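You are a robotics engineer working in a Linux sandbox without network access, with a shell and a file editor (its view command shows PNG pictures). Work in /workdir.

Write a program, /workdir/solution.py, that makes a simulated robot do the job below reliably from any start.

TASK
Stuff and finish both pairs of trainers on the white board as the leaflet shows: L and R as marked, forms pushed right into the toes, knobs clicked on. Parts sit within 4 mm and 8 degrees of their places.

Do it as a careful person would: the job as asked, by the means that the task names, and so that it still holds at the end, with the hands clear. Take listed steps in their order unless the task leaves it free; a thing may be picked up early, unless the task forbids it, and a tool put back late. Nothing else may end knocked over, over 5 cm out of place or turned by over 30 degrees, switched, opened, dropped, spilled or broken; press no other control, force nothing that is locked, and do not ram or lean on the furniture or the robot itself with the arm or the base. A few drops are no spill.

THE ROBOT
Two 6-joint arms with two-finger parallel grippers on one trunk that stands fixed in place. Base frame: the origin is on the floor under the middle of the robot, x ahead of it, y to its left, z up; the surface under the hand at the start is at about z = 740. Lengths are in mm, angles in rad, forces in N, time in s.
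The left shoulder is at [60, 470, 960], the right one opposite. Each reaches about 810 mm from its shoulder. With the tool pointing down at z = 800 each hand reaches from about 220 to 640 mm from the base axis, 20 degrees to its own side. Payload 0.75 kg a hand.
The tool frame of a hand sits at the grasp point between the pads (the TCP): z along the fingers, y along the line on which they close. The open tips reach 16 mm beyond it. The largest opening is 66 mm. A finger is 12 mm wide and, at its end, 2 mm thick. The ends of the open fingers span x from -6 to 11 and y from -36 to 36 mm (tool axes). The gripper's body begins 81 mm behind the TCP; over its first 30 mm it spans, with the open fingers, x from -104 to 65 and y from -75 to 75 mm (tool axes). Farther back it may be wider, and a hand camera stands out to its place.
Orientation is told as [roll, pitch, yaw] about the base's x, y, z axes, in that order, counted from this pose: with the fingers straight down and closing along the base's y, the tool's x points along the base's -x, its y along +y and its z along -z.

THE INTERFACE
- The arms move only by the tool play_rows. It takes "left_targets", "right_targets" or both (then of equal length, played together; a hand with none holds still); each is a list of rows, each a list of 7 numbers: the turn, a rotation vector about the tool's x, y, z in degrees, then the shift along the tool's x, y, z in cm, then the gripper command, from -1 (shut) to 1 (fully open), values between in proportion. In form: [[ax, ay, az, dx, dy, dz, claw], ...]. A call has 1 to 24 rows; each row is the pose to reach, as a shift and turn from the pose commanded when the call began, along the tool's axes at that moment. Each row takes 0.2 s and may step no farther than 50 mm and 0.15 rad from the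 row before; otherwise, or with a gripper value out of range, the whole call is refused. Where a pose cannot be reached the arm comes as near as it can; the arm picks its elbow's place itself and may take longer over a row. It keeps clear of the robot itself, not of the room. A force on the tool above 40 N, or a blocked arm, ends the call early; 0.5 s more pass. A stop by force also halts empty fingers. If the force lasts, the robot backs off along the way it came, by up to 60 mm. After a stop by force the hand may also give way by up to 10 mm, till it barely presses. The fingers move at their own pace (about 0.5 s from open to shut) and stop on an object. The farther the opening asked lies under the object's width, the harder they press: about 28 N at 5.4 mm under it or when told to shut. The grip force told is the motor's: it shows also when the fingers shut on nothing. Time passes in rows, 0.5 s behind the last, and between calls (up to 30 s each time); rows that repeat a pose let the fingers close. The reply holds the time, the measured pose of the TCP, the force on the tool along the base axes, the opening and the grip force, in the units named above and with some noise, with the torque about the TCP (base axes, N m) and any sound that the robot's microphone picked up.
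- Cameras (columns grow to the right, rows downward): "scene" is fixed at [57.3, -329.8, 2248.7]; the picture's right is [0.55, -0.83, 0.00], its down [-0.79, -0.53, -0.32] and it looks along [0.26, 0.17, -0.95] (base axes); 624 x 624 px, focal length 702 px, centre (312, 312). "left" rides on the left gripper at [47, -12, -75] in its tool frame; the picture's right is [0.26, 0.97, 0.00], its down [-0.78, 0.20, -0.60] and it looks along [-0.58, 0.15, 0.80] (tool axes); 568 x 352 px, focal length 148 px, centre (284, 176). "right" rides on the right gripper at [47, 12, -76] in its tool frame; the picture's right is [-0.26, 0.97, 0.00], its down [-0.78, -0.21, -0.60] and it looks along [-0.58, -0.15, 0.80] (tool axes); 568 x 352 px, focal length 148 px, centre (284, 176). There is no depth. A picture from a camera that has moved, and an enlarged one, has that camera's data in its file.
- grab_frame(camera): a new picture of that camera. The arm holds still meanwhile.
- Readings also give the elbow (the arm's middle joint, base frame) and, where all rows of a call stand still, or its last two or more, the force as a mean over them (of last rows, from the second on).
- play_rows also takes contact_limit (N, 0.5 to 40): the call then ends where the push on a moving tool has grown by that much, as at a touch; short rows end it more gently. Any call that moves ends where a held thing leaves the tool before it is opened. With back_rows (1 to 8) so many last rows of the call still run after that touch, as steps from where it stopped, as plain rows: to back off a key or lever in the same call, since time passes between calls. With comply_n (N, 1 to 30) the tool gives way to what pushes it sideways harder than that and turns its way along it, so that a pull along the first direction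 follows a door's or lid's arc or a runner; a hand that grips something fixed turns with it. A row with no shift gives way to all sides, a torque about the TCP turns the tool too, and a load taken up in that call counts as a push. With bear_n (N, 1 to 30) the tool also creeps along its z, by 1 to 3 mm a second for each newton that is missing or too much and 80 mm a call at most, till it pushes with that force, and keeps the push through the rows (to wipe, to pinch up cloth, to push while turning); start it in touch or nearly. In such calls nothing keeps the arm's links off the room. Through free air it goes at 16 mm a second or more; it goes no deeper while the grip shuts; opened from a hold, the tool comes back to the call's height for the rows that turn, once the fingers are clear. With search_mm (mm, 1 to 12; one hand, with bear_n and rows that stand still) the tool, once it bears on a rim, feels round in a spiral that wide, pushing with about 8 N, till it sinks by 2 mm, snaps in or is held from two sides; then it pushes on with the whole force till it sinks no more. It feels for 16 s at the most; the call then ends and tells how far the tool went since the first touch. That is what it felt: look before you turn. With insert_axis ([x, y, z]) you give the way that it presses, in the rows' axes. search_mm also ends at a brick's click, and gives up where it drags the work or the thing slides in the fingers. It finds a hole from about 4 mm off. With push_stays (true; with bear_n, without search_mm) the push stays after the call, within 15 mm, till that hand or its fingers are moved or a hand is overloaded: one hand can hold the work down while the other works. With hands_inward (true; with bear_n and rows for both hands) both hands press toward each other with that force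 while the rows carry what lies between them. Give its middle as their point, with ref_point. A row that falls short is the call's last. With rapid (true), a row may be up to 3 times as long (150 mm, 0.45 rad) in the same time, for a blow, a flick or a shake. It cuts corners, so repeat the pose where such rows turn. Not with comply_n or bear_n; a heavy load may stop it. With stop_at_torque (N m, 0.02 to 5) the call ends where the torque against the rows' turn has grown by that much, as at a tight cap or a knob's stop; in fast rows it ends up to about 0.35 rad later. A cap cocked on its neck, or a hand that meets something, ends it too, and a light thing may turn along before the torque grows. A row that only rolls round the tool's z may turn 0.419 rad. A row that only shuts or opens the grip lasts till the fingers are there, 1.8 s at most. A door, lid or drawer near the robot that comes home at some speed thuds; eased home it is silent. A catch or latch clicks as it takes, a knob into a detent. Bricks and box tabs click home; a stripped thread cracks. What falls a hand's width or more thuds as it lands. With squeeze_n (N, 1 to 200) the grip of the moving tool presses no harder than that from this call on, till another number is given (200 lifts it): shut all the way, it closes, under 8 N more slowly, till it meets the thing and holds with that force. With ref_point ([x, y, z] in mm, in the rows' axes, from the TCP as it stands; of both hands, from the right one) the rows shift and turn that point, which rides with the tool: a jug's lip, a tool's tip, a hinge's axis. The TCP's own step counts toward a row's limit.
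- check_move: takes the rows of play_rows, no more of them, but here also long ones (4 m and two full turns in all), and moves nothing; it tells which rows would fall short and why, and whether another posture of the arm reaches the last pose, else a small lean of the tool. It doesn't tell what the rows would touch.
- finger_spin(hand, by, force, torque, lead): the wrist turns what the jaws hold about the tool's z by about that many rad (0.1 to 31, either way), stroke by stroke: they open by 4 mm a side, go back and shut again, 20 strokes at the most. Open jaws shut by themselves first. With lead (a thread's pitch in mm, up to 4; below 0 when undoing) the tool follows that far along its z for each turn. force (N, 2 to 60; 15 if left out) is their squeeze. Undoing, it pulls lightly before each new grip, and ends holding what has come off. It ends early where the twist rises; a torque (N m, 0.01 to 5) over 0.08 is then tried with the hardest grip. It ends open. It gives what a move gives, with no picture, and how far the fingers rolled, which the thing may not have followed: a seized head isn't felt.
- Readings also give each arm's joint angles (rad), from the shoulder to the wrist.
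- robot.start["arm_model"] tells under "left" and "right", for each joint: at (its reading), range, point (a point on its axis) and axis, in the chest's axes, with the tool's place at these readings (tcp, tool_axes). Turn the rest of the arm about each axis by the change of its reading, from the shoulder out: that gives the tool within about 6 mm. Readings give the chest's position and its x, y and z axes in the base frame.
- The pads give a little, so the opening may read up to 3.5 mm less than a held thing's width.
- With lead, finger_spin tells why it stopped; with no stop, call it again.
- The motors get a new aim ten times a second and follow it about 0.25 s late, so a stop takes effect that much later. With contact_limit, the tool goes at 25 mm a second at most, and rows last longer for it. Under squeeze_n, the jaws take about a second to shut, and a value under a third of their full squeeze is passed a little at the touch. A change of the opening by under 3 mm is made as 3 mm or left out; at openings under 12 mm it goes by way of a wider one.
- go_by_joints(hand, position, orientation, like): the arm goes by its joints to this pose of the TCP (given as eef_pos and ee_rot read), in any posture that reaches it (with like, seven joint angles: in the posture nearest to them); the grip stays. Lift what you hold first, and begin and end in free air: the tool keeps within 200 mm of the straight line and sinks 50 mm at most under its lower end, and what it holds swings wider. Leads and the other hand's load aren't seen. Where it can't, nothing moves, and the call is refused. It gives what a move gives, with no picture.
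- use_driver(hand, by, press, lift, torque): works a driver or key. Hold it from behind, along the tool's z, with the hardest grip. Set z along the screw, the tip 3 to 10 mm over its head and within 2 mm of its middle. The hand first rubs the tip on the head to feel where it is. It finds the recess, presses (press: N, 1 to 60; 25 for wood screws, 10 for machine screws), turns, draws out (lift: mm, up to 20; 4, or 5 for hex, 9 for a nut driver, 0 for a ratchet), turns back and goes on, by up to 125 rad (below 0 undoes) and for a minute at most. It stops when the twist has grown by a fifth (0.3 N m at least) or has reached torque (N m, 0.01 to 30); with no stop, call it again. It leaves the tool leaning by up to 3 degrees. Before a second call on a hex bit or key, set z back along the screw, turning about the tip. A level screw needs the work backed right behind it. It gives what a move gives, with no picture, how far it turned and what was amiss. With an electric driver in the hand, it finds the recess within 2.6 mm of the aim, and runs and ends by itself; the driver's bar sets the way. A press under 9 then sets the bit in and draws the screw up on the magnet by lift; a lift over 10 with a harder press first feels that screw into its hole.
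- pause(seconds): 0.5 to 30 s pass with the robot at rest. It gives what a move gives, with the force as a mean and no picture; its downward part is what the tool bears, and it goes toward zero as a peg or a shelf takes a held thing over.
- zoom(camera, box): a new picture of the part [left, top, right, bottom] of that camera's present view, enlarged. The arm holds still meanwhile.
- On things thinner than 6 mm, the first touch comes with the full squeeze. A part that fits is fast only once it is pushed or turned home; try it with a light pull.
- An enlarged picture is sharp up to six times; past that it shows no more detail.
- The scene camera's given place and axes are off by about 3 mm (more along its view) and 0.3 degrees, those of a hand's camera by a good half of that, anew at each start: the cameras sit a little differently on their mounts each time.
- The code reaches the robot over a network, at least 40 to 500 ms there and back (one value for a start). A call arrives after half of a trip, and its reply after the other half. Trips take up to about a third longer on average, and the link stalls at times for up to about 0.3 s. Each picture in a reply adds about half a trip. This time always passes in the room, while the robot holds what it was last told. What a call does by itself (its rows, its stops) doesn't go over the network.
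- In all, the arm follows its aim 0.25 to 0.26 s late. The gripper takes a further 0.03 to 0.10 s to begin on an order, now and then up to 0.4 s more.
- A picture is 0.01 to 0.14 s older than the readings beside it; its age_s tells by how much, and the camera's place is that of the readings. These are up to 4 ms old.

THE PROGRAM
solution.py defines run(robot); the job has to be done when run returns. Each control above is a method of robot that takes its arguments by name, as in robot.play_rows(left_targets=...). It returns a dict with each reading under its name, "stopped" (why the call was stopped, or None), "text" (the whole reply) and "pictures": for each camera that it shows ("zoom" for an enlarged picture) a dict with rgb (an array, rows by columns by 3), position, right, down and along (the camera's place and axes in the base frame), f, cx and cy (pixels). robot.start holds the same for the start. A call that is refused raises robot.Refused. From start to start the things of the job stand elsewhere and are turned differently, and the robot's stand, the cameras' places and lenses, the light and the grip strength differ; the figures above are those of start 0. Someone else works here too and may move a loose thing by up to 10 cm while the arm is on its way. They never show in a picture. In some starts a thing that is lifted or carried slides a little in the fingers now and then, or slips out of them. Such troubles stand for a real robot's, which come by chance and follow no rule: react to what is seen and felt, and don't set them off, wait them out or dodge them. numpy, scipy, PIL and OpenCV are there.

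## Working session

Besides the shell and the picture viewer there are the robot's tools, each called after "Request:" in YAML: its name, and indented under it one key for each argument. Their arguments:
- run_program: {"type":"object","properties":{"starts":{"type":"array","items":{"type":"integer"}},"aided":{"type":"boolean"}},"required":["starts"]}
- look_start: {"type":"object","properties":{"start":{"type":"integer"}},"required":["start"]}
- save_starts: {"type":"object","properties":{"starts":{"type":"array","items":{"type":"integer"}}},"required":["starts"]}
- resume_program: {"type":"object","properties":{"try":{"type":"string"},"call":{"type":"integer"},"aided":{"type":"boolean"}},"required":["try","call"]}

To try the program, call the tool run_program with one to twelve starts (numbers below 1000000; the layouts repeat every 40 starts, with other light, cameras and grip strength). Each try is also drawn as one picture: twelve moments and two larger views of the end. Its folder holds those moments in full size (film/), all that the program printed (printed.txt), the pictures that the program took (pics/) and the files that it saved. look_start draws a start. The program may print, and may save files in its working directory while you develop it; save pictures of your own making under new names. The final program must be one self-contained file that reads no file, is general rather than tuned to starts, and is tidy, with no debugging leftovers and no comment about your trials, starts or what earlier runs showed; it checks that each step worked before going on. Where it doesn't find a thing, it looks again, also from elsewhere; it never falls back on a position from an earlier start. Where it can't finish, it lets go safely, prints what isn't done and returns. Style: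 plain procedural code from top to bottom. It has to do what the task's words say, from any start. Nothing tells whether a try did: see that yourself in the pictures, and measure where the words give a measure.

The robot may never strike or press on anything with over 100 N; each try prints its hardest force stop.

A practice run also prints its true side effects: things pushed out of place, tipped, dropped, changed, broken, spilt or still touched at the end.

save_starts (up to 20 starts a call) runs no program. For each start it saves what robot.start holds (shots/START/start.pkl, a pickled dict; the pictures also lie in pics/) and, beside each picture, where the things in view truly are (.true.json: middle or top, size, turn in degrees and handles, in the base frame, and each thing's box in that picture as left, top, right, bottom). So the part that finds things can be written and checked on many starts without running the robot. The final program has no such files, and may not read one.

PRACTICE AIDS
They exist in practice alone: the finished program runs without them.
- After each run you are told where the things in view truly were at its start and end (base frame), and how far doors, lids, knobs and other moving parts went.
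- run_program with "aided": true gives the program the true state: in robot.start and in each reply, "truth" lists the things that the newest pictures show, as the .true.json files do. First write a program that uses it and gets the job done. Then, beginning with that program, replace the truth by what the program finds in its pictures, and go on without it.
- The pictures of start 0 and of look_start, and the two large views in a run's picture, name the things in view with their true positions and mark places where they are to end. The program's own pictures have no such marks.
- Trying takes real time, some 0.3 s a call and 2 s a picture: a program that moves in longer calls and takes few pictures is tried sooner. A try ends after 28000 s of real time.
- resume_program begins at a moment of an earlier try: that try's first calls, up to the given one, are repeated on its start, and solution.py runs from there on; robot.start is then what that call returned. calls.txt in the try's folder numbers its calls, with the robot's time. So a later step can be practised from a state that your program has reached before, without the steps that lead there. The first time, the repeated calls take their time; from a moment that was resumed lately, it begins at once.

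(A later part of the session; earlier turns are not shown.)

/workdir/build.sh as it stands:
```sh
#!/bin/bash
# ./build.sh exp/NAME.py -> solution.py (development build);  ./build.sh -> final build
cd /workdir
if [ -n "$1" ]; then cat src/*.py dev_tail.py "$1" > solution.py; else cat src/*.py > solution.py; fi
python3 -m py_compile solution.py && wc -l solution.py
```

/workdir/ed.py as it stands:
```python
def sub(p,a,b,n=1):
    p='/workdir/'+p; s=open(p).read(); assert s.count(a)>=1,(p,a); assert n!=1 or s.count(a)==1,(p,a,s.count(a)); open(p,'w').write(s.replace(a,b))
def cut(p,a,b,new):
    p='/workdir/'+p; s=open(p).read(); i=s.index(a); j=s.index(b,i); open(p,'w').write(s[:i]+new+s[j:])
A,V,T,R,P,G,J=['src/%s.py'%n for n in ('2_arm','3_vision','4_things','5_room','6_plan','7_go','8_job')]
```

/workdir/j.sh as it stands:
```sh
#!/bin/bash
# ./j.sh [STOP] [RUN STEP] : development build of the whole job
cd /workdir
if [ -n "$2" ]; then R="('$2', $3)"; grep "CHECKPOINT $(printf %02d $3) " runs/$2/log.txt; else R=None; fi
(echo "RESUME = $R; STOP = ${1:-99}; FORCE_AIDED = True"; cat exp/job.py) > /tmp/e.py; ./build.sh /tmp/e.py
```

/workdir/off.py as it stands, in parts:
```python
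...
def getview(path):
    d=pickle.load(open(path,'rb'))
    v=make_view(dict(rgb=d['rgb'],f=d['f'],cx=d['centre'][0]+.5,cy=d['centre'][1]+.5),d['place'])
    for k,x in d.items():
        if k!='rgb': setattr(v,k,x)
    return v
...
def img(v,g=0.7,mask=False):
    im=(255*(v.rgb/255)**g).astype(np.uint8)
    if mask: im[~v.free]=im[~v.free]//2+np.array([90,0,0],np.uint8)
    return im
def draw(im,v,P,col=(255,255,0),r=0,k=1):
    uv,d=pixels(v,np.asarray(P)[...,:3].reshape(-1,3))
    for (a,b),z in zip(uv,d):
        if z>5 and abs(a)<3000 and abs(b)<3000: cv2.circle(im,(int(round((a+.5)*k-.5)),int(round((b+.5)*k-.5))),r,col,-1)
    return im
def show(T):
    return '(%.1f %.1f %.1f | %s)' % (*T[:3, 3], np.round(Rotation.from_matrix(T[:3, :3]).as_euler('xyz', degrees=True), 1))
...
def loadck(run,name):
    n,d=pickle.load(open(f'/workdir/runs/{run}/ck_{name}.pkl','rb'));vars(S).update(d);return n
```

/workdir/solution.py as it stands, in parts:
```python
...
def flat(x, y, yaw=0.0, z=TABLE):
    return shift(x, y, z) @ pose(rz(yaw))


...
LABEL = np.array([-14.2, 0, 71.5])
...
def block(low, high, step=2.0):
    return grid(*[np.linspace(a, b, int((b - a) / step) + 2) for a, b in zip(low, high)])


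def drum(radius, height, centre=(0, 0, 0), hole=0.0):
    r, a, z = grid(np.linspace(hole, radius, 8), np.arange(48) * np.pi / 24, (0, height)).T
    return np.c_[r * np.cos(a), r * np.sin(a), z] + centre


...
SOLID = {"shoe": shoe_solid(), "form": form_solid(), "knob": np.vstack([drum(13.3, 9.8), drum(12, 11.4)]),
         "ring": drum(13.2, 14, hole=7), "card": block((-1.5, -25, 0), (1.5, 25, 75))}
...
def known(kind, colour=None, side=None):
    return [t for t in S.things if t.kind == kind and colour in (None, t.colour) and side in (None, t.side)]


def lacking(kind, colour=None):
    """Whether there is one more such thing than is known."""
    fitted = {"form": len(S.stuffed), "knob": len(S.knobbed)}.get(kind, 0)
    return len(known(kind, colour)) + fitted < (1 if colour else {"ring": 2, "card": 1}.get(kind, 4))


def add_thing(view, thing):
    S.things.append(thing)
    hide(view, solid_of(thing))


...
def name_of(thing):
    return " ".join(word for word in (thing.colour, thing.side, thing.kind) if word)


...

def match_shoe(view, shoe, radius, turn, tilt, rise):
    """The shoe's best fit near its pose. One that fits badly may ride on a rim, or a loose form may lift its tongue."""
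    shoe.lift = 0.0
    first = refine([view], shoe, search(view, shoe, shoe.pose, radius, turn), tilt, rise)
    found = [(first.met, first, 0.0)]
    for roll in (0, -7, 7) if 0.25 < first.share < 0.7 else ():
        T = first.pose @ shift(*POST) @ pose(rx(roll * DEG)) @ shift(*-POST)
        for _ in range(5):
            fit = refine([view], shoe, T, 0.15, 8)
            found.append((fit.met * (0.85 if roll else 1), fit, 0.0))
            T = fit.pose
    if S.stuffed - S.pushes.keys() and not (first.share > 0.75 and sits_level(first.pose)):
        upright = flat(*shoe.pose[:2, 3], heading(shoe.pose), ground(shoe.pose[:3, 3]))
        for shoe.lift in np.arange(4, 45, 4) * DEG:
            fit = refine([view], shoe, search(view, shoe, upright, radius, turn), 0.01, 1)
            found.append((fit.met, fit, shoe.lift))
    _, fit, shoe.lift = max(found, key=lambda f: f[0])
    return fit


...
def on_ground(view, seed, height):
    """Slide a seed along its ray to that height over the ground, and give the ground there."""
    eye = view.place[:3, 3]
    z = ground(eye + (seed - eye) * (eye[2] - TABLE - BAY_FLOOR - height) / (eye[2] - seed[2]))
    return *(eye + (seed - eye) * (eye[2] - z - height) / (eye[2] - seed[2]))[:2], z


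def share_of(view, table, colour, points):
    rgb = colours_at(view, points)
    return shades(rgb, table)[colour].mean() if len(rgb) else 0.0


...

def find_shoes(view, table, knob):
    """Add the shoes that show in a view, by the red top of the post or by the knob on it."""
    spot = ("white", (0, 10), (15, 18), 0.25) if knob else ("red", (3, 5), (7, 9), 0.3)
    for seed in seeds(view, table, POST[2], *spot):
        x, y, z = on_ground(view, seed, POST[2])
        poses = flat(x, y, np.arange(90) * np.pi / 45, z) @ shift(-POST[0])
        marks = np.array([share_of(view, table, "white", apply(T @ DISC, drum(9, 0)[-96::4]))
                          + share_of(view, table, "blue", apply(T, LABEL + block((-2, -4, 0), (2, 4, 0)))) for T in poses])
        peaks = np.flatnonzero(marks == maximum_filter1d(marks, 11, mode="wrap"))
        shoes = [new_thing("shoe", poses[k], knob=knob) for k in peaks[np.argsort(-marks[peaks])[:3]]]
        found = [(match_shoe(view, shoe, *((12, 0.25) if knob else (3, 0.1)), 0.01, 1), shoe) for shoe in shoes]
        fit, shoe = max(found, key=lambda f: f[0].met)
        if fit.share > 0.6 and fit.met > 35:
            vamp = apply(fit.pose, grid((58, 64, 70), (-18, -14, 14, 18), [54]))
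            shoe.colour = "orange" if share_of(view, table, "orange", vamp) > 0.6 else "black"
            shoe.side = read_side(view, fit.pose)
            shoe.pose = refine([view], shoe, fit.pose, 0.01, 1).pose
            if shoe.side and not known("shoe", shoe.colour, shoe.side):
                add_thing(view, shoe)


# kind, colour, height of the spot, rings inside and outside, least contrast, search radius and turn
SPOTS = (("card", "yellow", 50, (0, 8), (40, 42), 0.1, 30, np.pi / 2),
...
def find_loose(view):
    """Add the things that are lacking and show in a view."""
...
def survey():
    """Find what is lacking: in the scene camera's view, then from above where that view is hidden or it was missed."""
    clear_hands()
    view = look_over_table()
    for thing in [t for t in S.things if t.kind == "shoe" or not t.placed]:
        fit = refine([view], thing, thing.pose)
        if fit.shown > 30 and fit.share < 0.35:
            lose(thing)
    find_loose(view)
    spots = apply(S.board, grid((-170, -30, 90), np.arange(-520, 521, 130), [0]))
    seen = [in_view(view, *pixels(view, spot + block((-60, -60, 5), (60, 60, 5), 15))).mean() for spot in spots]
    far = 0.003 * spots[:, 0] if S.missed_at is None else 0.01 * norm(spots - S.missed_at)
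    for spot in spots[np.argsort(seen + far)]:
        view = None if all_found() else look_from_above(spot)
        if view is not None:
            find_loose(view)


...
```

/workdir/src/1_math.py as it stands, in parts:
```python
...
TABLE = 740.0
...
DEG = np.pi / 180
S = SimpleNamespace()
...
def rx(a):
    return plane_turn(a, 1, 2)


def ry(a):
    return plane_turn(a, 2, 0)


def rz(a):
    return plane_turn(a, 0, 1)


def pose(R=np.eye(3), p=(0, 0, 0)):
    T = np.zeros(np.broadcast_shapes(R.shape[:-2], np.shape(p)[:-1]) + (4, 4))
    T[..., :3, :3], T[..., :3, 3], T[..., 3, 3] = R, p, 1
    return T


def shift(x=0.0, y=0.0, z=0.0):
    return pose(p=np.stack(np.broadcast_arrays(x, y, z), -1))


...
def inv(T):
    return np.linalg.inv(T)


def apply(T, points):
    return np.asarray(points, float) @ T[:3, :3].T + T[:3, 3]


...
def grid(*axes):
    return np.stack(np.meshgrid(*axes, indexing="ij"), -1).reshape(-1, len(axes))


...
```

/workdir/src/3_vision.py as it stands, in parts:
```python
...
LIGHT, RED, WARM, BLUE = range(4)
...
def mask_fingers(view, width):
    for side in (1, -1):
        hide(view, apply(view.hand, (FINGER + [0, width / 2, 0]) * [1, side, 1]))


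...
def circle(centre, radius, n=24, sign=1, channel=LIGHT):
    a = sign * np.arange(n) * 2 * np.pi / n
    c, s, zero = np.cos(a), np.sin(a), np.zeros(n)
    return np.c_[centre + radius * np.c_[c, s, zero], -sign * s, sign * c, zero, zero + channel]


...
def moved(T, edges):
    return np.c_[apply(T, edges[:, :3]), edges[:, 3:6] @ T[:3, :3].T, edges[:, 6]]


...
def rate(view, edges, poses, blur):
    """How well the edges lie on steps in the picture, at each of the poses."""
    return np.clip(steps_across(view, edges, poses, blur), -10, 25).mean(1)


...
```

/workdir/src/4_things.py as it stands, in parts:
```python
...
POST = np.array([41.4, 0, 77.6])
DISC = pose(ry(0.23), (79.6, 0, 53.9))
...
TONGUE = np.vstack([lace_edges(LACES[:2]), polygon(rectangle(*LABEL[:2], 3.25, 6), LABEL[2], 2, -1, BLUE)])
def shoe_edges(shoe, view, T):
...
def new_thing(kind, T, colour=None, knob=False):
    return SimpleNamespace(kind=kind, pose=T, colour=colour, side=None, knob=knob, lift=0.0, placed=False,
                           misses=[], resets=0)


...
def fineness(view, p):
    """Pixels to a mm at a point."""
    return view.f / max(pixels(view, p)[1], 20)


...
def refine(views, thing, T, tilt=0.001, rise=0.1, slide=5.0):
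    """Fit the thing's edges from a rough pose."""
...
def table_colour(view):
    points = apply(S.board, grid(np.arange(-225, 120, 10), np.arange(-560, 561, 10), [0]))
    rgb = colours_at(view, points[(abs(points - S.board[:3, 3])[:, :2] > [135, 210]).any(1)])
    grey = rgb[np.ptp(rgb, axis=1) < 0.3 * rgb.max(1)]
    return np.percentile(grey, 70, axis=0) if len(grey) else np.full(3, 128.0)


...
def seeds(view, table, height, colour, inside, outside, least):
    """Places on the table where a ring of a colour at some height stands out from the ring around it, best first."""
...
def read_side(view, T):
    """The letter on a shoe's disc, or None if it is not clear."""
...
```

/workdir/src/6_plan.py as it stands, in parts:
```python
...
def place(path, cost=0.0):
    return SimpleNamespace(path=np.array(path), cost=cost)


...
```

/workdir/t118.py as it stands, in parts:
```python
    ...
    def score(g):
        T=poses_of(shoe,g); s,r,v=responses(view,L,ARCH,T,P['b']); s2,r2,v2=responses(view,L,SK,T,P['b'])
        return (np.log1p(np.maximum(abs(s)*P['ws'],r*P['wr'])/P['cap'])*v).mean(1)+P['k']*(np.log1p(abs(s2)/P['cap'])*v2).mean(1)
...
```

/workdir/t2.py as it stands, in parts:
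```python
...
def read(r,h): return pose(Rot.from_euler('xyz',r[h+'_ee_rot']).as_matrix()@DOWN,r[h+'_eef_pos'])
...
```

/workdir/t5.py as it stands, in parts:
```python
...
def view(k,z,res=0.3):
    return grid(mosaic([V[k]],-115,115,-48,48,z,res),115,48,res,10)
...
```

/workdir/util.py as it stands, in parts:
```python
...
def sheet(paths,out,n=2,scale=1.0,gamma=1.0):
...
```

```bash
cd /workdir; cat > t132.py <<'EOF'
exec(open('/workdir/off.py').read())
import time
def find_leaning_shoe(view, table):
    eye = view.place[:3, 3]
    for seed in seeds(view, table, 110, "red", (3, 5), (7, 9), 0.3)[:3]:
        height, yaw, pitch, roll = grid(range(60, 141, 8), range(0, 360, 6), range(-40, 31, 14), range(-42, 43, 14)).T
        posts = eye + (seed - eye) * ((eye[2] - TABLE - height) / (eye[2] - seed[2]))[:, None]
        poses = pose(rz(yaw * DEG) @ ry(pitch * DEG) @ rx(roll * DEG), posts) @ shift(*-POST)
        shoe = new_thing("shoe", poses[0])
        edges=np.vstack([moved(DISC, circle(np.zeros(3), 10.1, 16, -1)), TONGUE[::2], circle(POST, 5.86, 8, -1, RED)])
        blur=int(np.clip(1.5*fineness(view,seed),2,8))
        t0=time.time();score = rate(view, edges, poses, blur); print('t',time.time()-t0,len(edges),blur,seed-[0,0,740])
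        found=[]
        for k in np.argsort(-score)[:8]:
            T=poses[k]
            for _ in range(5):
                fit = refine([view], shoe, T, 0.15, 8); T=fit.pose
            found.append(fit); print(round(score[k],1),height[k],yaw[k],pitch[k],roll[k],fit.met,fit.shown,show(inv(S.board)@fit.pose), read_side(view,fit.pose))
        fit=max(found,key=lambda f:f.met)
        yield fit,shoe
loadck('084_start414','22')
ims=[]
for p in sorted(glob.glob('runs/084_start414/v*_lookout.pkl')):
    if p[-16:-12] not in ('0785','0791','0799') and not 840<int(p[-16:-12])<850: continue
    v=getview(p); v.free=np.ones_like(v.free); mask_fingers(v,66); print(p)
    im=img(v,.7,True)
    for fit,shoe in find_leaning_shoe(v,table_colour(v)):
        draw(im,v,moved(fit.pose,shoe_edges(shoe,v,fit.pose)),(0,255,0)); print('middle',apply(fit.pose,[0,0,47]))
    ims.append(im)
util.sheet(ims,'/workdir/w/a.png',2,1.0)
EOF
python3 t132.py
```

```text
runs/084_start414/v0785_lookout.pkl
t 0.3722496032714844 55 2 [ 588.49 -204.77  110.  ]
9.3 140 54 -26 14 85 123 (-32.7 -209.2 54.7 | [ 11.9 -35.4  61.5]) L
8.7 140 54 -26 28 87 122 (-33.1 -209.1 54.7 | [ 12.3 -35.4  61.4]) L
7.9 132 54 -26 14 86 123 (-33.4 -209.0 54.9 | [ 12.6 -35.4  61.3]) L
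7.5 132 54 -26 28 88 122 (-32.8 -209.2 54.6 | [ 12.1 -35.4  61.5]) L
7.4 140 48 -26 -28 32 127 (1.5 -252.4 49.6 | [-23.2 -26.   40.7]) None
7.3 132 48 -26 -28 34 127 (-2.0 -254.3 48.5 | [-22.5 -23.6  37.9]) None
7.2 140 48 -26 28 89 122 (-33.0 -209.2 54.7 | [ 12.2 -35.3  61.5]) L
7.1 140 36 -12 -28 27 129 (-12.9 -259.9 49.9 | [-22.7 -17.6  31.5]) R
middle [ 541.52 -221.11  832.21]
t 0.29882097244262695 55 2 [ 463.57 -261.95  110.  ]
7.3 140 96 30 -42 23 143 (-69.7 -333.7 105.7 | [-40.1  30.2  95.1]) None
7.1 116 102 30 -42 23 146 (-66.2 -338.7 91.0 | [-34.2  34.7  97.8]) None
7.1 124 102 30 -42 24 146 (-62.6 -335.9 96.9 | [-36.2  37.1  99.7]) None
6.8 108 96 16 -42 19 146 (-73.4 -335.3 61.6 | [-33.9  16.9  88.9]) None
6.8 108 96 30 -28 24 146 (-70.8 -343.8 69.7 | [-29.4  30.1  94.2]) None
6.7 92 96 2 -42 22 144 (-53.7 -321.1 44.6 | [-44.3   4.4  93.2]) None
6.7 76 102 16 -42 24 144 (-37.6 -323.9 26.2 | [-42.5  10.5 103.7]) None
6.7 116 96 16 -42 18 146 (-67.9 -336.5 70.3 | [-36.3  21.3  93.1]) None
middle [ 484.82 -301.94  867.19]
t 0.2669057846069336 55 2 [ 612.45 -171.74  110.  ]
6.4 60 42 16 0 19 121 (53.2 -224.7 -0.9 | [-9.9 17.5 41.7]) None
6.0 76 30 2 14 20 102 (27.7 -167.6 5.8 | [23.6 -8.5 36.8]) R
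6.0 68 42 16 0 19 117 (29.5 -215.1 7.6 | [-1.8 16.7 35.3]) None
6.0 76 42 16 0 20 115 (19.8 -216.8 16.4 | [-1.  17.4 35.6]) None
5.9 84 42 16 0 17 115 (14.9 -220.9 21.3 | [-3.7 15.9 35.4]) None
5.9 60 42 2 0 17 113 (59.4 -191.8 -18.6 | [ 6.3 -2.5 43.5]) None
5.9 84 42 2 0 17 114 (30.2 -198.5 4.1 | [ 6.7 -2.4 41.3]) R
5.9 68 30 2 14 17 103 (34.8 -165.0 -1.3 | [24.5 -7.3 35.5]) R
middle [ 612.26 -170.22  788.46]
runs/084_start414/v0791_lookout.pkl
t 0.36159300804138184 55 2 [480.29 -61.93 110.  ]
6.1 132 6 -12 14 11 103 (-134.5 -69.5 53.6 | [ 10.3 -12.8   2.9]) R
5.8 124 24 -12 -28 16 122 (-119.2 -106.8 42.8 | [-16.4 -14.7  16. ]) None
5.7 124 192 16 -14 16 96 (-47.9 -55.5 56.7 | [  -9.4   14.1 -169.4]) None
5.4 140 18 -12 -14 16 113 (-130.5 -110.4 58.6 | [-15.5 -10.6  18.1]) None
5.4 132 354 -12 28 15 96 (-135.4 -50.1 58.3 | [ 22.9 -11.1  -3.3]) None
5.4 140 6 -12 0 13 103 (-135.6 -67.7 54.8 | [ 11.7 -12.4   3.8]) R
5.4 132 24 -12 -28 16 131 (-121.6 -125.7 57.6 | [-27.4  -9.6  22. ]) R
5.4 116 30 -12 -42 22 144 (-97.9 -137.5 47.1 | [-41.2 -12.1  30.4]) None
middle [458.41 -98.47 821.69]
t 0.26769137382507324 55 2 [ 470.41 -143.94  110.  ]
9.5 100 144 30 28 31 144 (-66.1 -230.0 64.6 | [ 26.7  31.8 145.5]) None
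9.4 108 150 30 28 29 144 (-67.4 -228.4 71.4 | [ 26.8  30.3 146. ]) None
9.3 108 144 30 28 30 144 (-72.6 -234.9 69.0 | [ 30.   32.6 142.7]) None
9.2 92 144 30 28 30 144 (-67.2 -232.1 60.8 | [ 28.1  30.2 145.1]) None
8.9 92 138 30 42 32 144 (-80.7 -242.6 56.6 | [ 35.7  29.9 138. ]) None
8.8 116 156 2 -42 28 142 (-50.1 -135.4 53.7 | [-38.6   0.6 152.4]) L
8.8 84 294 -40 -14 19 144 (-109.7 -175.0 4.8 | [-10.1 -32.2 -64.4]) None
8.7 132 156 16 -42 21 142 (-44.5 -129.9 88.9 | [-43.7  16.2 155.2]) L
middle [ 502.04 -193.41  829.64]
t 0.2718770503997803 55 2 [ 602.36 -114.75  110.  ]
8.3 116 66 -12 14 23 142 (-5.7 -149.0 31.9 | [ 11.  -11.4  66.5]) L
8.3 92 78 -12 0 43 140 (27.2 -145.2 8.9 | [  8.6 -19.8  81.2]) L
8.1 124 66 -12 14 28 140 (-16.9 -142.1 37.1 | [ 18.2 -14.4  67. ]) L
8.0 132 78 -26 28 27 138 (-40.2 -130.0 54.3 | [ 30.  -27.   77.4]) None
8.0 140 60 -12 28 28 140 (-56.2 -134.5 68.2 | [ 28.4 -13.1  62.6]) None
7.9 108 66 -12 14 24 141 (-5.9 -145.7 29.6 | [ 14.7 -13.4  67.8]) L
7.9 84 78 -12 0 29 136 (50.0 -149.7 -0.5 | [ -1.3 -17.8  85.1]) L
7.7 100 72 -12 14 40 140 (25.4 -144.3 9.9 | [  9.3 -20.3  81.3]) L
middle [ 610.15 -145.52  792.59]
runs/084_start414/v0799_lookout.pkl
t 0.37952280044555664 55 2 [ 437.55 -245.99  110.  ]
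4.9 124 102 -12 -42 13 51 (-97.4 -272.2 71.0 | [-45.4  -8.  100.6]) None
4.6 100 96 2 -42 12 57 (-75.0 -306.5 41.9 | [-41.8  -0.2  94.7]) None
4.6 116 102 -12 -42 7 67 (-91.3 -268.8 48.6 | [-43.7 -17.1  99.3]) None
4.6 84 174 16 -14 12 59 (-49.2 -273.5 27.7 | [-10.9  20.1 173.5]) None
4.5 132 114 -26 -42 13 72 (-105.2 -224.8 71.7 | [-51.3 -27.7 121. ]) L
4.5 84 18 2 14 22 68 (-160.2 -278.3 5.7 | [13.1  1.5 17.8]) L
4.5 76 18 2 14 12 68 (-154.6 -286.1 0.2 | [12.7  1.5 20.6]) L
4.5 92 138 16 28 13 72 (-115.6 -329.4 18.9 | [ 24.9   1.4 135.1]) None
middle [ 422.77 -272.04  791.47]
t 0.25946879386901855 55 2 [ 426.53 -230.    110.  ]
6.2 92 102 -40 0 25 86 (-144.7 -240.0 8.0 | [  2.2 -40.6 102.1]) None
6.2 60 156 -12 -14 31 114 (-74.4 -262.1 -21.1 | [-17.1 -12.1 159.3]) None
5.9 68 144 -12 0 29 112 (-94.3 -288.3 -16.7 | [ -0.8 -10.7 138.4]) None
5.9 60 150 -12 0 30 116 (-76.1 -263.3 -21.2 | [-16.2 -12.6 158.2]) None
5.9 76 144 -12 0 25 103 (-102.3 -286.7 -7.1 | [  0.4  -8.9 134.5]) None
5.9 60 144 -12 0 32 111 (-91.4 -293.8 -23.4 | [  1.8 -11.8 140.9]) None
5.9 60 150 2 -14 27 97 (-55.8 -281.0 -12.6 | [-15.4   4.2 150.2]) None
5.8 60 348 -12 14 29 128 (-121.0 -238.7 -20.0 | [ 21.3 -11.2 -21.2]) R
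middle [ 495.65 -282.63  762.61]
t 0.2573733329772949 55 2 [ 455.41 -148.96  110.  ]
8.2 140 144 2 28 20 80 (-130.7 -199.4 60.4 | [ 20.6  -3.8 151. ]) R
8.1 132 216 16 -14 22 84 (-108.4 -103.0 73.8 | [ -11.4   21.3 -137.8]) None
8.1 68 72 30 -42 32 94 (-52.8 -253.5 36.7 | [-43.2  27.8  68.9]) None
8.0 76 72 30 -42 29 95 (-59.5 -252.7 44.2 | [-45.   28.1  67.3]) None
8.0 140 156 -12 14 24 84 (-137.2 -190.1 56.9 | [ 17.4 -10.4 154.3]) R
8.0 92 174 16 42 23 65 (-54.9 -234.7 58.2 | [ 44.2  24.1 169.2]) L
7.9 100 216 16 -14 21 78 (-68.2 -116.3 41.2 | [  -8.7   21.3 -140.8]) L
7.9 140 144 30 28 16 68 (-128.4 -238.4 98.0 | [ 34.8  29.9 136.5]) L
middle [ 501.45 -210.93  807.03]
runs/084_start414/v0841_lookout.pkl
t 0.3463897705078125 55 2 [ 588.49 -203.77  110.  ]
9.3 140 54 -26 14 86 119 (-34.5 -209.0 55.5 | [ 13.1 -35.1  61.6]) L
8.0 140 54 -26 28 80 119 (-34.8 -209.0 55.7 | [ 13.2 -35.   61.5]) L
7.5 140 48 -26 -28 32 129 (-7.8 -254.5 47.7 | [-20.2 -21.   33.8]) R
7.0 140 42 -12 -42 33 129 (6.8 -280.6 66.4 | [-45.4 -16.2  43.8]) None
7.0 132 48 -26 -28 31 129 (0.7 -252.7 44.6 | [-21.6 -23.7  36.7]) R
7.0 132 54 -26 14 87 119 (-33.5 -209.3 55.1 | [ 12.6 -35.1  61.3]) L
6.8 140 36 -12 -28 29 131 (-16.4 -258.4 50.5 | [-20.7 -17.   29.5]) R
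6.5 132 42 -12 -42 33 129 (7.3 -280.3 65.8 | [-45.2 -16.5  43.7]) None
middle [ 541.4  -221.16  832.62]
t 0.2512698173522949 55 2 [ 574.51 -217.79  110.  ]
8.3 68 42 -26 -28 32 137 (65.9 -268.4 -8.0 | [-37.5 -29.8  43.9]) None
8.2 68 42 -26 -42 33 138 (52.3 -285.3 5.4 | [-45.8 -20.2  39. ]) None
8.2 76 42 -26 -28 28 135 (66.8 -257.4 0.1 | [-36.6 -38.   49.7]) None
8.0 84 54 -40 -28 30 133 (65.0 -253.4 6.6 | [-37.1 -41.1  52.6]) None
7.8 68 36 -12 -42 36 140 (50.6 -286.3 3.8 | [-44.8 -19.   37.7]) L
7.8 76 48 -40 -28 27 133 (77.7 -246.2 -2.5 | [-36.4 -44.7  54.7]) None
7.8 84 48 -40 -28 32 133 (65.3 -257.1 3.9 | [-37.7 -38.5  50.6]) None
7.6 76 42 -26 -42 24 137 (56.0 -275.3 3.8 | [-41.1 -27.4  43.8]) None
middle [ 600.33 -250.53  775.35]
t 0.2593536376953125 55 2 [ 463.58 -262.95  110.  ]
7.0 116 102 30 -42 20 146 (-57.0 -333.4 79.2 | [-40.4  26.2  98.9]) None
7.0 140 96 30 -42 24 141 (-73.7 -336.4 111.0 | [-39.5  30.7  94. ]) None
6.9 124 102 30 -42 22 146 (-61.7 -333.1 101.5 | [-40.1  34.   98.9]) None
6.8 108 96 16 -42 18 146 (-61.2 -332.3 67.8 | [-40.1  17.6  95.5]) None
6.7 92 96 2 -42 21 144 (-54.4 -317.9 36.6 | [-41.    0.3  95.4]) None
6.6 116 96 16 -42 21 144 (-62.4 -330.4 68.7 | [-40.8  16.   93.6]) None
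6.6 76 96 16 -28 28 146 (-49.5 -337.3 17.5 | [-31.1  15.9  99.6]) None
6.6 76 102 16 -42 18 144 (-38.9 -321.5 19.5 | [-42.2   5.6 102.4]) None
middle [ 503.39 -314.31  796.23]
runs/084_start414/v0843_lookout.pkl
runs/084_start414/v0845_lookout.pkl
t 0.29630470275878906 55 2 [ 433.45 -172.99  110.  ]
6.2 76 204 16 14 24 96 (-47.5 -165.0 11.8 | [   7.4   16.  -156. ]) L
6.2 68 204 16 14 20 96 (-45.8 -165.8 11.4 | [   8.3   16.5 -156.2]) L
6.1 68 186 30 0 16 97 (-28.7 -170.1 12.2 | [  -0.1   25.6 -174.3]) L
6.1 76 192 30 0 20 94 (-32.3 -165.1 20.3 | [  -3.2   27.7 -172.8]) L
6.1 92 210 30 14 21 81 (-54.2 -161.0 48.6 | [   8.7   30.5 -152.4]) L
6.1 60 186 30 0 22 99 (-28.2 -173.2 13.3 | [   1.6   26.3 -174.9]) L
6.0 76 198 -12 14 29 124 (-73.8 -196.8 -8.6 | [  18.6  -10.  -164.3]) L
6.0 68 192 30 0 21 92 (-27.0 -156.7 8.3 | [  -1.8   26.5 -167.8]) L
middle [ 508.01 -164.19  775.25]
t 0.27298974990844727 55 2 [ 438.6  -276.99  110.  ]
7.2 132 90 -12 -14 19 142 (-150.1 -303.1 44.2 | [ -8.9 -19.4  88.7]) L
7.1 84 168 2 0 21 113 (-76.8 -315.0 3.1 | [  3.6  -2.  163.4]) None
7.0 84 162 2 14 21 109 (-84.7 -324.9 10.7 | [ 13.1  -2.6 166.9]) R
7.0 108 96 2 -14 28 139 (-123.5 -337.5 26.8 | [-7.2  2.4 89.6]) L
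7.0 124 102 -12 -28 21 128 (-98.3 -316.5 47.9 | [-35.1  -5.9  98. ]) None
7.0 124 132 -12 28 22 109 (-170.7 -341.3 60.2 | [ 33.4  -8.1 129.2]) None
6.9 108 108 -12 -28 22 132 (-97.5 -302.8 37.0 | [-32.6 -15.3 101.6]) None
6.9 124 348 2 0 23 136 (-194.0 -287.8 44.1 | [ -8.8   0.3 -17.1]) None
middle [ 449.29 -319.45  813.42]
t 0.2614433765411377 55 2 [ 425.58 -263.01  110.  ]
6.6 84 18 -12 28 25 142 (-173.1 -255.6 17.2 | [ 33.7 -15.   24.1]) L
6.6 124 342 -12 -28 25 142 (-207.1 -297.8 54.3 | [-24.5 -10.5 -18.9]) L
6.5 92 18 -12 28 24 146 (-179.4 -251.1 20.3 | [31.8 -9.  15. ]) L
6.4 84 144 30 -14 24 102 (-52.8 -302.3 42.5 | [-17.6  31.4 147.3]) None
6.4 116 342 -12 -28 30 141 (-206.3 -302.7 53.7 | [-27.7 -10.4 -17.9]) L
6.4 140 54 -12 0 14 144 (-197.1 -306.0 63.6 | [-5.4 -4.1 52.3]) L
6.3 116 90 -40 -28 22 144 (-123.7 -269.9 37.4 | [-25.3 -37.6  87.7]) None
6.2 84 24 -26 42 22 140 (-158.9 -239.2 13.6 | [ 42.9 -29.2  26.3]) L
middle [ 371.8  -263.62  834.66]
runs/084_start414/v0847_lookout.pkl
t 0.27201056480407715 55 2 [480.29 -61.93 110.  ]
6.0 124 192 16 -14 13 95 (-48.0 -54.3 58.7 | [ -10.3   14.2 -169.3]) None
6.0 132 24 -12 -28 19 126 (-123.0 -120.6 55.7 | [-24.5 -10.8  19.3]) R
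5.9 132 12 16 -28 22 129 (-150.2 -133.5 77.3 | [-33.8   6.7   9.5]) R
5.8 116 30 -12 -42 19 142 (-105.9 -135.3 53.6 | [-37.4 -11.   28.1]) R
5.6 124 174 16 14 19 123 (-49.7 -109.2 57.3 | [ 14.7  13.1 169.4]) None
5.5 124 24 -12 -28 18 126 (-124.3 -119.6 56.7 | [-23.2 -10.3  19.3]) R
5.5 132 6 -12 14 12 106 (-135.4 -68.2 56.3 | [ 10.9 -12.1   1.1]) R
5.5 108 6 2 -28 18 130 (-138.5 -121.0 46.8 | [-29.5   1.9   5.8]) R
middle [428.32 -90.94 856.06]
t 0.4039347171783447 55 2 [ 470.41 -143.94  110.  ]
9.9 100 144 30 28 30 144 (-63.7 -228.8 63.9 | [ 25.6  32.  146.6]) None
9.6 108 144 30 28 29 144 (-63.7 -223.8 75.2 | [ 21.5  32.1 146.5]) None
9.4 108 150 30 28 31 144 (-65.1 -225.5 72.4 | [ 23.5  30.7 146.2]) None
9.2 92 144 30 28 40 144 (-72.0 -237.0 58.1 | [ 31.6  30.6 142.2]) None
8.9 92 138 30 42 35 144 (-80.2 -242.5 54.6 | [ 36.   28.6 138.3]) None
8.8 132 162 30 0 30 146 (-45.8 -181.2 91.1 | [ -2.1  33.6 159.2]) R
8.8 84 294 -40 -14 28 144 (-105.7 -190.4 1.4 | [-13.2 -42.6 -65.7]) None
8.8 132 156 16 -42 33 142 (-44.2 -129.0 87.8 | [-43.8  15.3 155.7]) L
middle [ 505.49 -188.98  832.57]
t 0.2864530086517334 55 2 [ 602.36 -114.75  110.  ]
8.4 140 60 -12 28 36 142 (-62.4 -133.6 73.2 | [ 28.2 -10.3  57.6]) None
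8.1 116 66 -12 14 26 144 (-11.4 -150.1 36.0 | [11.6 -8.8 62.9]) L
7.9 108 66 -12 14 27 142 (-9.5 -148.7 34.4 | [13.5 -9.3 64.5]) L
7.8 100 72 -12 0 31 142 (24.1 -151.3 13.4 | [  5.3 -13.6  73.9]) L
7.6 92 72 -12 0 29 142 (26.2 -153.0 10.0 | [  4.4 -11.   70.4]) L
7.6 132 60 -12 28 39 140 (-30.7 -138.1 47.9 | [ 21.4 -14.5  64.5]) None
7.5 84 78 -12 0 37 133 (49.7 -143.3 -2.9 | [  2.  -22.2  88.1]) L
7.5 124 78 -26 28 29 137 (-30.7 -130.0 47.5 | [ 28.6 -27.5  78.5]) None
middle [ 558.47 -139.24  830.29]
runs/084_start414/v0849_lookout.pkl
t 0.2719864845275879 55 2 [ 428.63 -304.    110.  ]
5.3 60 0 -12 14 20 85 (-128.5 -286.9 -23.0 | [ 12.  -12.2  -3. ]) None
5.1 68 0 -12 14 21 82 (-137.8 -296.4 -15.2 | [  6.9 -12.8   0.6]) None
4.9 68 6 -12 0 18 115 (-139.1 -315.0 -13.3 | [-0.6 -9.3  9.9]) L
4.9 60 354 -12 14 13 85 (-126.7 -289.8 -25.2 | [  9.3 -13.4  -3.1]) None
4.8 60 6 -12 0 15 110 (-129.4 -313.1 -23.4 | [ -3.7 -11.5   4.6]) None
4.7 60 192 30 0 20 104 (-32.6 -305.8 9.3 | [  13.2   24.8 -165.7]) R
4.7 76 0 -12 14 14 84 (-147.6 -297.1 -6.1 | [  9.2 -10.5   1.5]) None
4.7 76 6 -12 0 13 89 (-145.8 -301.9 -7.0 | [  5.7 -11.3   1. ]) None
middle [ 430.58 -286.15  770.26]
```

```bash
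cd /workdir; cat > /tmp/e3.py <<'EOF'
exec(open('/workdir/ed.py').read())
s=open(T).read()
a=s.index('def find_shoes(view, table, knob):'); b=s.index('# kind, colour, height of the spot')
s=s[:a]+'''def post_seeds(view, table, knob, height):
    """Places where the red top of a shoe's post, or the knob on it, may show at a height."""
    spot = ("white", (0, 10), (15, 18), 0.25) if knob else ("red", (3, 5), (7, 9), 0.3)
    return seeds(view, table, height, *spot)


def add_shoe(view, table, fit, shoe):
    """Add a well fitted shoe by its colour and its letter, unless that one is known."""
    if fit.share > 0.6 and fit.met > 35:
        upper = SOLID["shoe"][abs(SOLID["shoe"][:, 2] - 60) < 20]
        shoe.colour = "orange" if share_of(view, table, "orange", apply(fit.pose, upper)) > 0.19 else "black"
        shoe.side = read_side(view, fit.pose)
        shoe.pose = refine([view], shoe, fit.pose, 0.01, 1).pose
        if shoe.side and not known("shoe", shoe.colour, shoe.side):
            add_thing(view, shoe)


def find_shoes(view, table, knob):
    """Add the upright shoes that show in a view."""
    for seed in post_seeds(view, table, knob, POST[2]):
        x, y, z = on_ground(view, seed, POST[2])
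        poses = flat(x, y, np.arange(90) * np.pi / 45, z) @ shift(-POST[0])
        marks = np.array([share_of(view, table, "white", apply(T @ DISC, drum(9, 0)[-96::4]))
                          + share_of(view, table, "blue", apply(T, LABEL + block((-2, -4, 0), (2, 4, 0)))) for T in poses])
        peaks = np.flatnonzero(marks == maximum_filter1d(marks, 11, mode="wrap"))
        shoes = [new_thing("shoe", poses[k], knob=knob) for k in peaks[np.argsort(-marks[peaks])[:3]]]
        found = [(match_shoe(view, shoe, *((12, 0.25) if knob else (3, 0.1)), 0.01, 1), shoe) for shoe in shoes]
        add_shoe(view, table, *max(found, key=lambda f: f[0].met))


def find_leaning_shoe(view, knob):
    """Add a shoe that lies tilted on something, with its post at any height along the ray of a close view."""
    eye, table = view.place[:3, 3], table_colour(view)
    height, yaw, pitch, roll = grid(range(60, 161, 8), range(0, 360, 6), range(-40, 31, 14), range(-42, 43, 14)).T
    turns = rz(yaw * DEG) @ ry(pitch * DEG) @ rx(roll * DEG)
    marks = np.vstack([moved(DISC, circle(np.zeros(3), 10.1, 16, -1)), TONGUE[::2], circle(POST, 5.86, 8, -1, RED)])
    for seed in post_seeds(view, table, knob, 110)[:3]:
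        posts = eye + (seed - eye) * ((eye[2] - TABLE - height) / (eye[2] - seed[2]))[:, None]
        poses = pose(turns, posts) @ shift(*-POST)
        rating = rate(view, marks, poses, int(np.clip(1.5 * fineness(view, seed), 2, 8)))
        shoe = new_thing("shoe", poses[0], knob=knob)
        fit = max((free_fit(view, shoe, T) for T in poses[np.argsort(-rating)[:5]]), key=lambda fit: fit.met)
        if fit.pose[2, 2] < np.cos(10 * DEG):
            add_shoe(view, table, fit, shoe)


'''+s[b:]
s=s.replace('''        T = first.pose @ shift(*POST) @ pose(rx(roll * DEG)) @ shift(*-POST)
        for _ in range(5):
            fit = refine([view], shoe, T, 0.15, 8)
            found.append((fit.met * (0.85 if roll else 1), fit, 0.0))
            T = fit.pose
''','''        fit = free_fit(view, shoe, first.pose @ shift(*POST) @ pose(rx(roll * DEG)) @ shift(*-POST))
        found.append((fit.met * (0.85 if roll else 1), fit, 0.0))
''')
s=s.replace('''def match_shoe(view, shoe, radius, turn, tilt, rise):''','''def free_fit(view, shoe, T):
    """The best of several rounds of fitting in which the shoe may tilt and rise."""
    rounds = [refine([view], shoe, T, 0.15, 8)]
    for _ in range(4):
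        rounds.append(refine([view], shoe, rounds[-1].pose, 0.15, 8))
    return max(rounds, key=lambda fit: fit.met)


def match_shoe(view, shoe, radius, turn, tilt, rise):''')
open(T,'w').write(s)
sub(G,'''        if view is not None:
            find_loose(view)
''','''        if view is None:
            continue
        for knob in {False, bool(S.knobbed)} if lacking("shoe") and S.missed_at is not None else ():
            find_leaning_shoe(view, knob)
        find_loose(view)
''')
EOF
python3 /tmp/e3.py; grep -n "def raised_path" -A22 src/5_room.py; ./j.sh 24 084_start414 22; sed -i 's/FORCE_AIDED = True/FORCE_AIDED = False/' solution.py; tail -40 exp/job.py
```

```text
68:def raised_path(hand, start, end, rise, turn):
69-    """Up by rise, across and down. With a turn the hand keeps its tilt, else the wrist's joints turn evenly."""
70-    u = np.linspace(-0.25, 1.25, 73)
71-    t, up = np.clip(u, 0, 1), np.clip(3 - 4 * abs(u - 0.5), 0, 1)
72-    even = start + t[:, None] * (end - start)
73-    poses = forward(hand, even)
74-    w = wrist(hand, poses)
75-    longest = max(norm(w).max(), 590)
76-    w[:, 2] += rise * up
77-    w *= np.minimum(1, longest / norm(w))[:, None]
78-    R = poses[:, :3, :3]
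79-    if turn is not None:
80-        R = rz(turn * t) @ R[0]
81-        R = Rotation.from_rotvec(t[:, None] * rotvec(poses[-1] @ pose(R[-1].T))).as_matrix() @ R
82-    path = inverse(hand, pose(R, shoulder(hand) + w + HAND * R[..., 2]))
83-    return path if turn is not None else np.c_[path[:, :3], even[:, 3:]]
84-
85-
86-def route(hand, start, end, room, opening, cargo=None, level=False):
87-    """The lowest clear way between two postures as rows of joint angles, slower near things; or None."""
88-    turns = [None]
89-    if level:
90-        short = heading(forward(hand, end) @ inv(forward(hand, start)))
[764] CHECKPOINT 22 call 764 clock 1218.4
2446 solution.py
    wrapped('match_card', lambda f, *a: (LAST.update(fit=f), log('  card seen', cstate(f.pose), '| truth', tcard())))
    wrapped('nudge_card', before=lambda c: log('  NUDGE'))
    global print
    print = lambda *a: (log(*a), _print(*a))
def experiment(robot):
    global AIDED
    AIDED = bool(robot.start.get('truth')) or RESUME is not None and FORCE_AIDED
    if RESUME:
        restore(robot, '/workdir/runs/%s/ck_%02d.pkl' % RESUME); first = RESUME[1]; set_off(); S.missed_at = getattr(S, 'missed_at', None)
        S.stand_was = getattr(S, 'stand_was', None); S.knobbed = getattr(S, 'knobbed', {b for b in range(4) if shoe_of(b).knob}); S.stands = getattr(S, 'stands', {b: shoe_of(b).pose for b in range(4)}); S.things = [t for t in S.things if t.kind != 'stand']
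        [setattr(t, 'lift', getattr(t, 'lift', 0.0)) for t in S.things]; S.felt = getattr(S, 'felt', set(S.stuffed)); S.pushes = getattr(S, 'pushes', {})
    else:
        start_arms(Counter(robot)); start_cameras(); S.things = []; S.stuffed = set(); S.knobbed = set(); S.stands = {}; S.felt = set(); S.pushes = {}; S.missed_at = S.stand_was = None; first = 0
    instrument()
    if 'trial' in globals(): return trial()
    steps = list_steps()
    for i in range(first, min(len(steps), STOP)):
        if i > first: checkpoint('%02d' % i)
        log('STEP', i, steps[i][1].__name__, steps[i][2:], 'cpu %.0f' % time.process_time())
        if i == 0 and not persist(find_board): return
        if i == 0: log('parked', [S.arm[h].parked[0] for h in SIDE])
        ok = persist(*steps[i][1:], recover=survey)
        if AIDED and steps[i][1].__name__ in ('put_form', 'click_knob'):
            keep(look('scene', box_corners(bay_pose(steps[i][2]), (-120, -60, 0), (120, 60, 90))), 'after'); log('  AFTER', in_shoe(shoe_of(steps[i][2])))
        if not ok:
            print('FAILED at', i, steps[i][0]); break
    persist(clear_hands)
    keep(look('scene', box_corners(S.board, (-150, -220, 0), (150, 220, 90))), 'end')
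    if AIDED:
        for t in known('shoe'): log('END', name_of(t), in_shoe(t))
        for t in S.robot.truth:
            if t['name'].split()[-1] in ('knob', 'ring', 'card'): log('END', t['name'], rel(shift(*OFF) @ true_pose(t)), t['tilt'])

def state(hand, shoe):
    F = np.round(S.robot.last.get(hand + '_ft_force', 0))
    peek(hand, 'tip'); t1 = S.robot.truth
    s = shift(*OFF) @ true_pose(nearest_truth('shoe', shoe.pose[:3, 3] + [0, 0, 47]))
    tg = [t for t in t1 if 'tongue' in t['name'] and norm(np.array(t['centre']) - apply(s, [2, 0, 65])) < 40]
    return 'F %s tip %s true %s tongue %s %s' % (F, np.round((inv(shoe.pose) @ where(hand) @ TIP)[:3, 3], 1), np.round((inv(s) @ where(hand) @ TIP)[:3, 3], 1), [x for k, x in tg[0].items() if k in TONGUE_KEYS] if tg else '?', in_shoe(shoe))
TONGUE_KEYS = ('now',)
```

```bash
cd /workdir; sed -i 's/^    instrument()$/    S.unseen = []; instrument()/' exp/job.py; ./j.sh 24 084_start414 22; sed -i 's/FORCE_AIDED = True/FORCE_AIDED = False/' solution.py
```

```text
[764] CHECKPOINT 22 call 764 clock 1218.4
2446 solution.py
```

Request:
resume_program:
  try: "084_start414"
  call: 764
  aided: false

```text
start 414: the program ran to its end; ended at 1752 s after 320 calls; force stops 0; side effects: none; picture: runs/085_start414/film.png
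truly, at the start (base frame, mm): small black trainer middle [598.0, -252.0, 787.0], turned -81.0 degrees; small shoe form middle [382.0, 423.0, 756.0], turned 54.0 degrees; small black trainer middle [576.0, 479.0, 787.0], turned 34.0 degrees; small shoe form middle [448.0, 284.0, 756.0], turned 161.0 degrees; small orange trainer middle [663.0, 273.0, 787.0], turned 98.0 degrees; small shoe form middle [435.0, -261.0, 756.0], turned -2.0 degrees; small orange trainer middle [618.0, -413.0, 787.0], turned -68.0 degrees; small shoe form middle [402.0, -432.0, 756.0], turned -4.0 degrees; black size ring middle [432.0, -73.0, 747.0], turned 63.0 degrees; orange size ring middle [367.0, -90.0, 747.0], turned 46.0 degrees; yellow lot card middle [418.0, -153.0, 782.0], turned 0.0 degrees; lacing knob middle [404.0, 187.0, 746.0], turned -23.0 degrees; lacing knob middle [445.0, 117.0, 746.0], turned -78.0 degrees; lacing knob middle [412.0, 67.0, 746.0], turned -154.0 degrees; lacing knob middle [404.0, -16.0, 746.0], turned -70.0 degrees; card stand middle [418.0, -153.0, 749.0], turned 0.0 degrees
truly, at the end (base frame, mm): small black trainer middle [589.0, 164.0, 795.0], turned -92.0 degrees; small shoe form middle [636.0, 62.0, 783.0], turned -91.0 degrees; small black trainer middle [589.0, 65.0, 795.0], turned -93.0 degrees; small shoe form middle [634.0, 163.0, 783.0], turned -91.0 degrees; small orange trainer middle [672.0, -273.0, 776.0], turned 104.0 degrees; small shoe form middle [435.0, -261.0, 756.0], turned -2.0 degrees; small orange trainer middle [589.0, -136.0, 795.0], turned -90.0 degrees; black size ring middle [432.0, -73.0, 747.0], turned 63.0 degrees; orange size ring middle [367.0, -90.0, 747.0], turned 46.0 degrees; yellow lot card middle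 [418.0, -153.0, 782.0], turned 0.0 degrees; lacing knob middle [404.0, 187.0, 746.0], turned -23.0 degrees; lacing knob middle [445.0, 117.0, 746.0], turned -78.0 degrees; lacing knob middle [412.0, 67.0, 746.0], turned -154.0 degrees; lacing knob middle [404.0, -16.0, 746.0], turned -70.0 degrees
truly, parts that move: small orange left trainer tongue turns from -40 (shut) to 75 (open) degrees: 0 at the start, -1.2 to 56.2 on the way, 9.2 at the end; small black left trainer tongue turns from -40 (shut) to 75 (open) degrees: 0 at the start, -0.2 to 52.5 on the way, 0.9 at the end; small black right trainer tongue turns from -40 (shut) to 75 (open) degrees: 0 at the start, -0.3 to 54 on the way, 1.4 at the end; small orange right trainer tongue turns from -40 (shut) to 75 (open) degrees: 0 at the start, 0 to 0.5 on the way, 0.2 at the end
Trouble: the right arm was stopped: stopped in row 7 (right hand): the held thing left the tool; the commanded pose is now the measured one
Trouble: the right arm was stopped: stopped in row 4 (right hand): the held thing left the tool; the commanded pose is now the measured one
Trouble: the orange L shoe is not to be seen
Trouble: the orange L shoe is not to be seen
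Trouble: the orange L shoe is not to be seen
Trouble: the orange L shoe is not to be seen
Trouble: the orange L shoe is not to be seen
FAILED at 22 a form in the toe of the orange L trainer
```

```bash
cd /workdir; grep -v "fingers\|lookout" runs/085_start414/log.txt | cut -c1-260 | head -30; ls runs/085_start414/v*table* runs/085_start414/v*sight*
```

```text
[764] STEP 22 seat_shoe (2,) cpu 1
[764]  leg orange L shoe cost 3.7 right 28 to (3.3 -50.0 8.0 @0.0) 
[766]   sight orange L shoe True 78/99 (-60.8 -312.5 -0.0 @90.3)  moved [-0.2 -0.9] 
[772] Trouble: the right arm was stopped: stopped in row 7 (right hand): the held thing left the tool; the commanded pose is now the measured one
[772] RECOVER
[785] survey True (-578.2 -15.4 -740.0 @-0.1)  off [0. 0. 0.]
[785]  leg orange L shoe cost 3.7 right 28 to (3.3 -50.0 8.0 @0.0) 
[787]   sight orange L shoe True 64/64 (-38.6 -202.3 59.1 @61.0)  moved [-0.8  0.2] 
[793] Trouble: the right arm was stopped: stopped in row 4 (right hand): the held thing left the tool; the commanded pose is now the measured one
[793] RECOVER
[854] survey False (-578.2 -15.4 -740.0 @-0.1) black_R_shoe(3.0 49.5 8.0 @-2.7) black_L_shoe(2.4 149.7 8.0 @-1.7) orange_R_shoe(1.8 -150.4 8.0 @0.2) card(-169.1 -168.2 5.0 @-90.0) form(-152.1 -275.5 -0.0 @88.1) orange_ring(-220.2 -105.3 0.0 @-0.1) black_ring(-
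[854] Trouble: the orange L shoe is not to be seen
[854] RECOVER
[911] survey False (-578.2 -15.4 -740.0 @-0.1) black_R_shoe(3.0 49.5 8.0 @-2.7) black_L_shoe(2.4 149.7 8.0 @-1.7) orange_R_shoe(1.8 -150.4 8.0 @0.2) card(-169.1 -168.2 5.0 @-90.0) form(-152.1 -275.5 -0.0 @88.1) orange_ring(-220.2 -105.3 0.0 @-0.1) black_ring(-
[911] Trouble: the orange L shoe is not to be seen
[911] RECOVER
[968] survey False (-578.2 -15.4 -740.0 @-0.1) black_R_shoe(3.0 49.5 8.0 @-2.7) black_L_shoe(2.4 149.7 8.0 @-1.7) orange_R_shoe(1.8 -150.4 8.0 @0.2) card(-169.1 -168.2 5.0 @-90.0) form(-152.1 -275.5 -0.0 @88.1) orange_ring(-220.2 -105.3 0.0 @-0.1) black_ring(-
[968] Trouble: the orange L shoe is not to be seen
[968] RECOVER
[1025] survey False (-578.2 -15.4 -740.0 @-0.1) black_R_shoe(3.0 49.5 8.0 @-2.7) black_L_shoe(2.4 149.7 8.0 @-1.7) orange_R_shoe(1.8 -150.4 8.0 @0.2) card(-169.1 -168.2 5.0 @-90.0) form(-152.1 -275.5 -0.0 @88.1) orange_ring(-220.2 -105.3 0.0 @-0.1) black_ring(
[1025] Trouble: the orange L shoe is not to be seen
[1025] RECOVER
[1082] survey False (-578.2 -15.4 -740.0 @-0.1) black_R_shoe(3.0 49.5 8.0 @-2.7) black_L_shoe(2.4 149.7 8.0 @-1.7) orange_R_shoe(1.8 -150.4 8.0 @0.2) card(-169.1 -168.2 5.0 @-90.0) form(-152.1 -275.5 -0.0 @88.1) orange_ring(-220.2 -105.3 0.0 @-0.1) black_ring(
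[1082] Trouble: the orange L shoe is not to be seen
[1082] FAILED at 22 a form in the toe of the orange L trainer
runs/085_start414/v0766_sight_shoe.pkl
runs/085_start414/v0782_table.pkl
runs/085_start414/v0787_sight_shoe.pkl
runs/085_start414/v0803_table.pkl
runs/085_start414/v0862_table.pkl
runs/085_start414/v0919_table.pkl
runs/085_start414/v0976_table.pkl
runs/085_start414/v1033_table.pkl
```

```bash
cd /workdir; cp -r src bak/src_17; cat > t133.py <<'EOF'
exec(open('/workdir/off.py').read())
for run in ('084_start327','084_start361','084_start414','082_start380'):
    loadck(run,'01'); S.things=[]
    v=getview(sorted(glob.glob(f'runs/{run}/v*_table.pkl'))[0]); v.free=v.rgb.sum(2)>0
    find_shoes(v,table_colour(v),False)
    print(run,[(name_of(t),t.pose[:2,3].round().tolist()) for t in S.things])
EOF
timeout 100 python3 t133.py; ./build.sh; grep -n "open(\|pickle\|truth\|log(\|TODO\|start [0-9]" solution.py | head; sed -n 1,22p solution.py; awk 'length>135' solution.py | wc -l
python3 - <<'EOF'
import ast,re
s=open('/workdir/solution.py').read(); t=ast.parse(s)
names=[n.name for n in t.body if isinstance(n,(ast.FunctionDef,ast.ClassDef))]+[x.id for n in t.body if isinstance(n,ast.Assign) for tg in n.targets for x in ast.walk(tg) if isinstance(x,ast.Name)]
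print('unused:',[n for n in names if len(re.findall(r'\b'+n+r'\b',s))<2], 'dupes:',{n for n in names if names.count(n)>1})
EOF
```

```text
084_start327 [('black R shoe', [584.0, 559.0]), ('orange L shoe', [561.0, 368.0]), ('black L shoe', [476.0, -192.0]), ('orange R shoe', [669.0, -342.0])]
084_start361 [('black R shoe', [460.0, 389.0]), ('black L shoe', [492.0, -327.0]), ('orange L shoe', [470.0, 242.0]), ('orange R shoe', [579.0, -500.0])]
084_start414 [('black R shoe', [565.0, 479.0]), ('orange L shoe', [654.0, 275.0]), ('black L shoe', [589.0, -254.0]), ('orange R shoe', [610.0, -412.0])]
082_start380 [('black R shoe', [573.0, 546.0]), ('black L shoe', [626.0, -220.0]), ('orange L shoe', [577.0, 345.0]), ('orange R shoe', [572.0, -400.0])]
2255 solution.py
752:    view.channels[LIGHT] = 60 * np.log(cv2.GaussianBlur(view.rgb[..., 1:].sum(2), (0, 0), 1.2) + 10)
931:    levels = dict(black=-1.25 * np.log(np.maximum(r, b)) * (g < 1.5 * r), orange=np.minimum(warm - 0.2, reddish - 0.14) / 0.08 * (r > 0.5),
933:                  blue=((b - g) / (b + g) - 0.08) / 0.15, white=0.4 + 0.6 * np.log(np.minimum(g, b)))
"""Stuff and finish two pairs of trainers on the white board, in the leaflet's order.

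Lengths are in mm and angles in rad. Poses are 4x4 matrices in the base frame.
The frame of a thing has its origin on its underside, x toward its toe and z up.
"""
from types import SimpleNamespace

import cv2
import numpy as np
from scipy.ndimage import maximum_filter1d
from scipy.optimize import least_squares, linear_sum_assignment
from scipy.spatial.transform import Rotation

TABLE = 740.0
SIDE = {"left": -1, "right": 1}
DOWN = np.diag([-1.0, 1.0, -1.0])
DEG = np.pi / 180
S = SimpleNamespace()


class Trouble(Exception):
    """A step did not work out."""
1
unused: ['run'] dupes: set()
```

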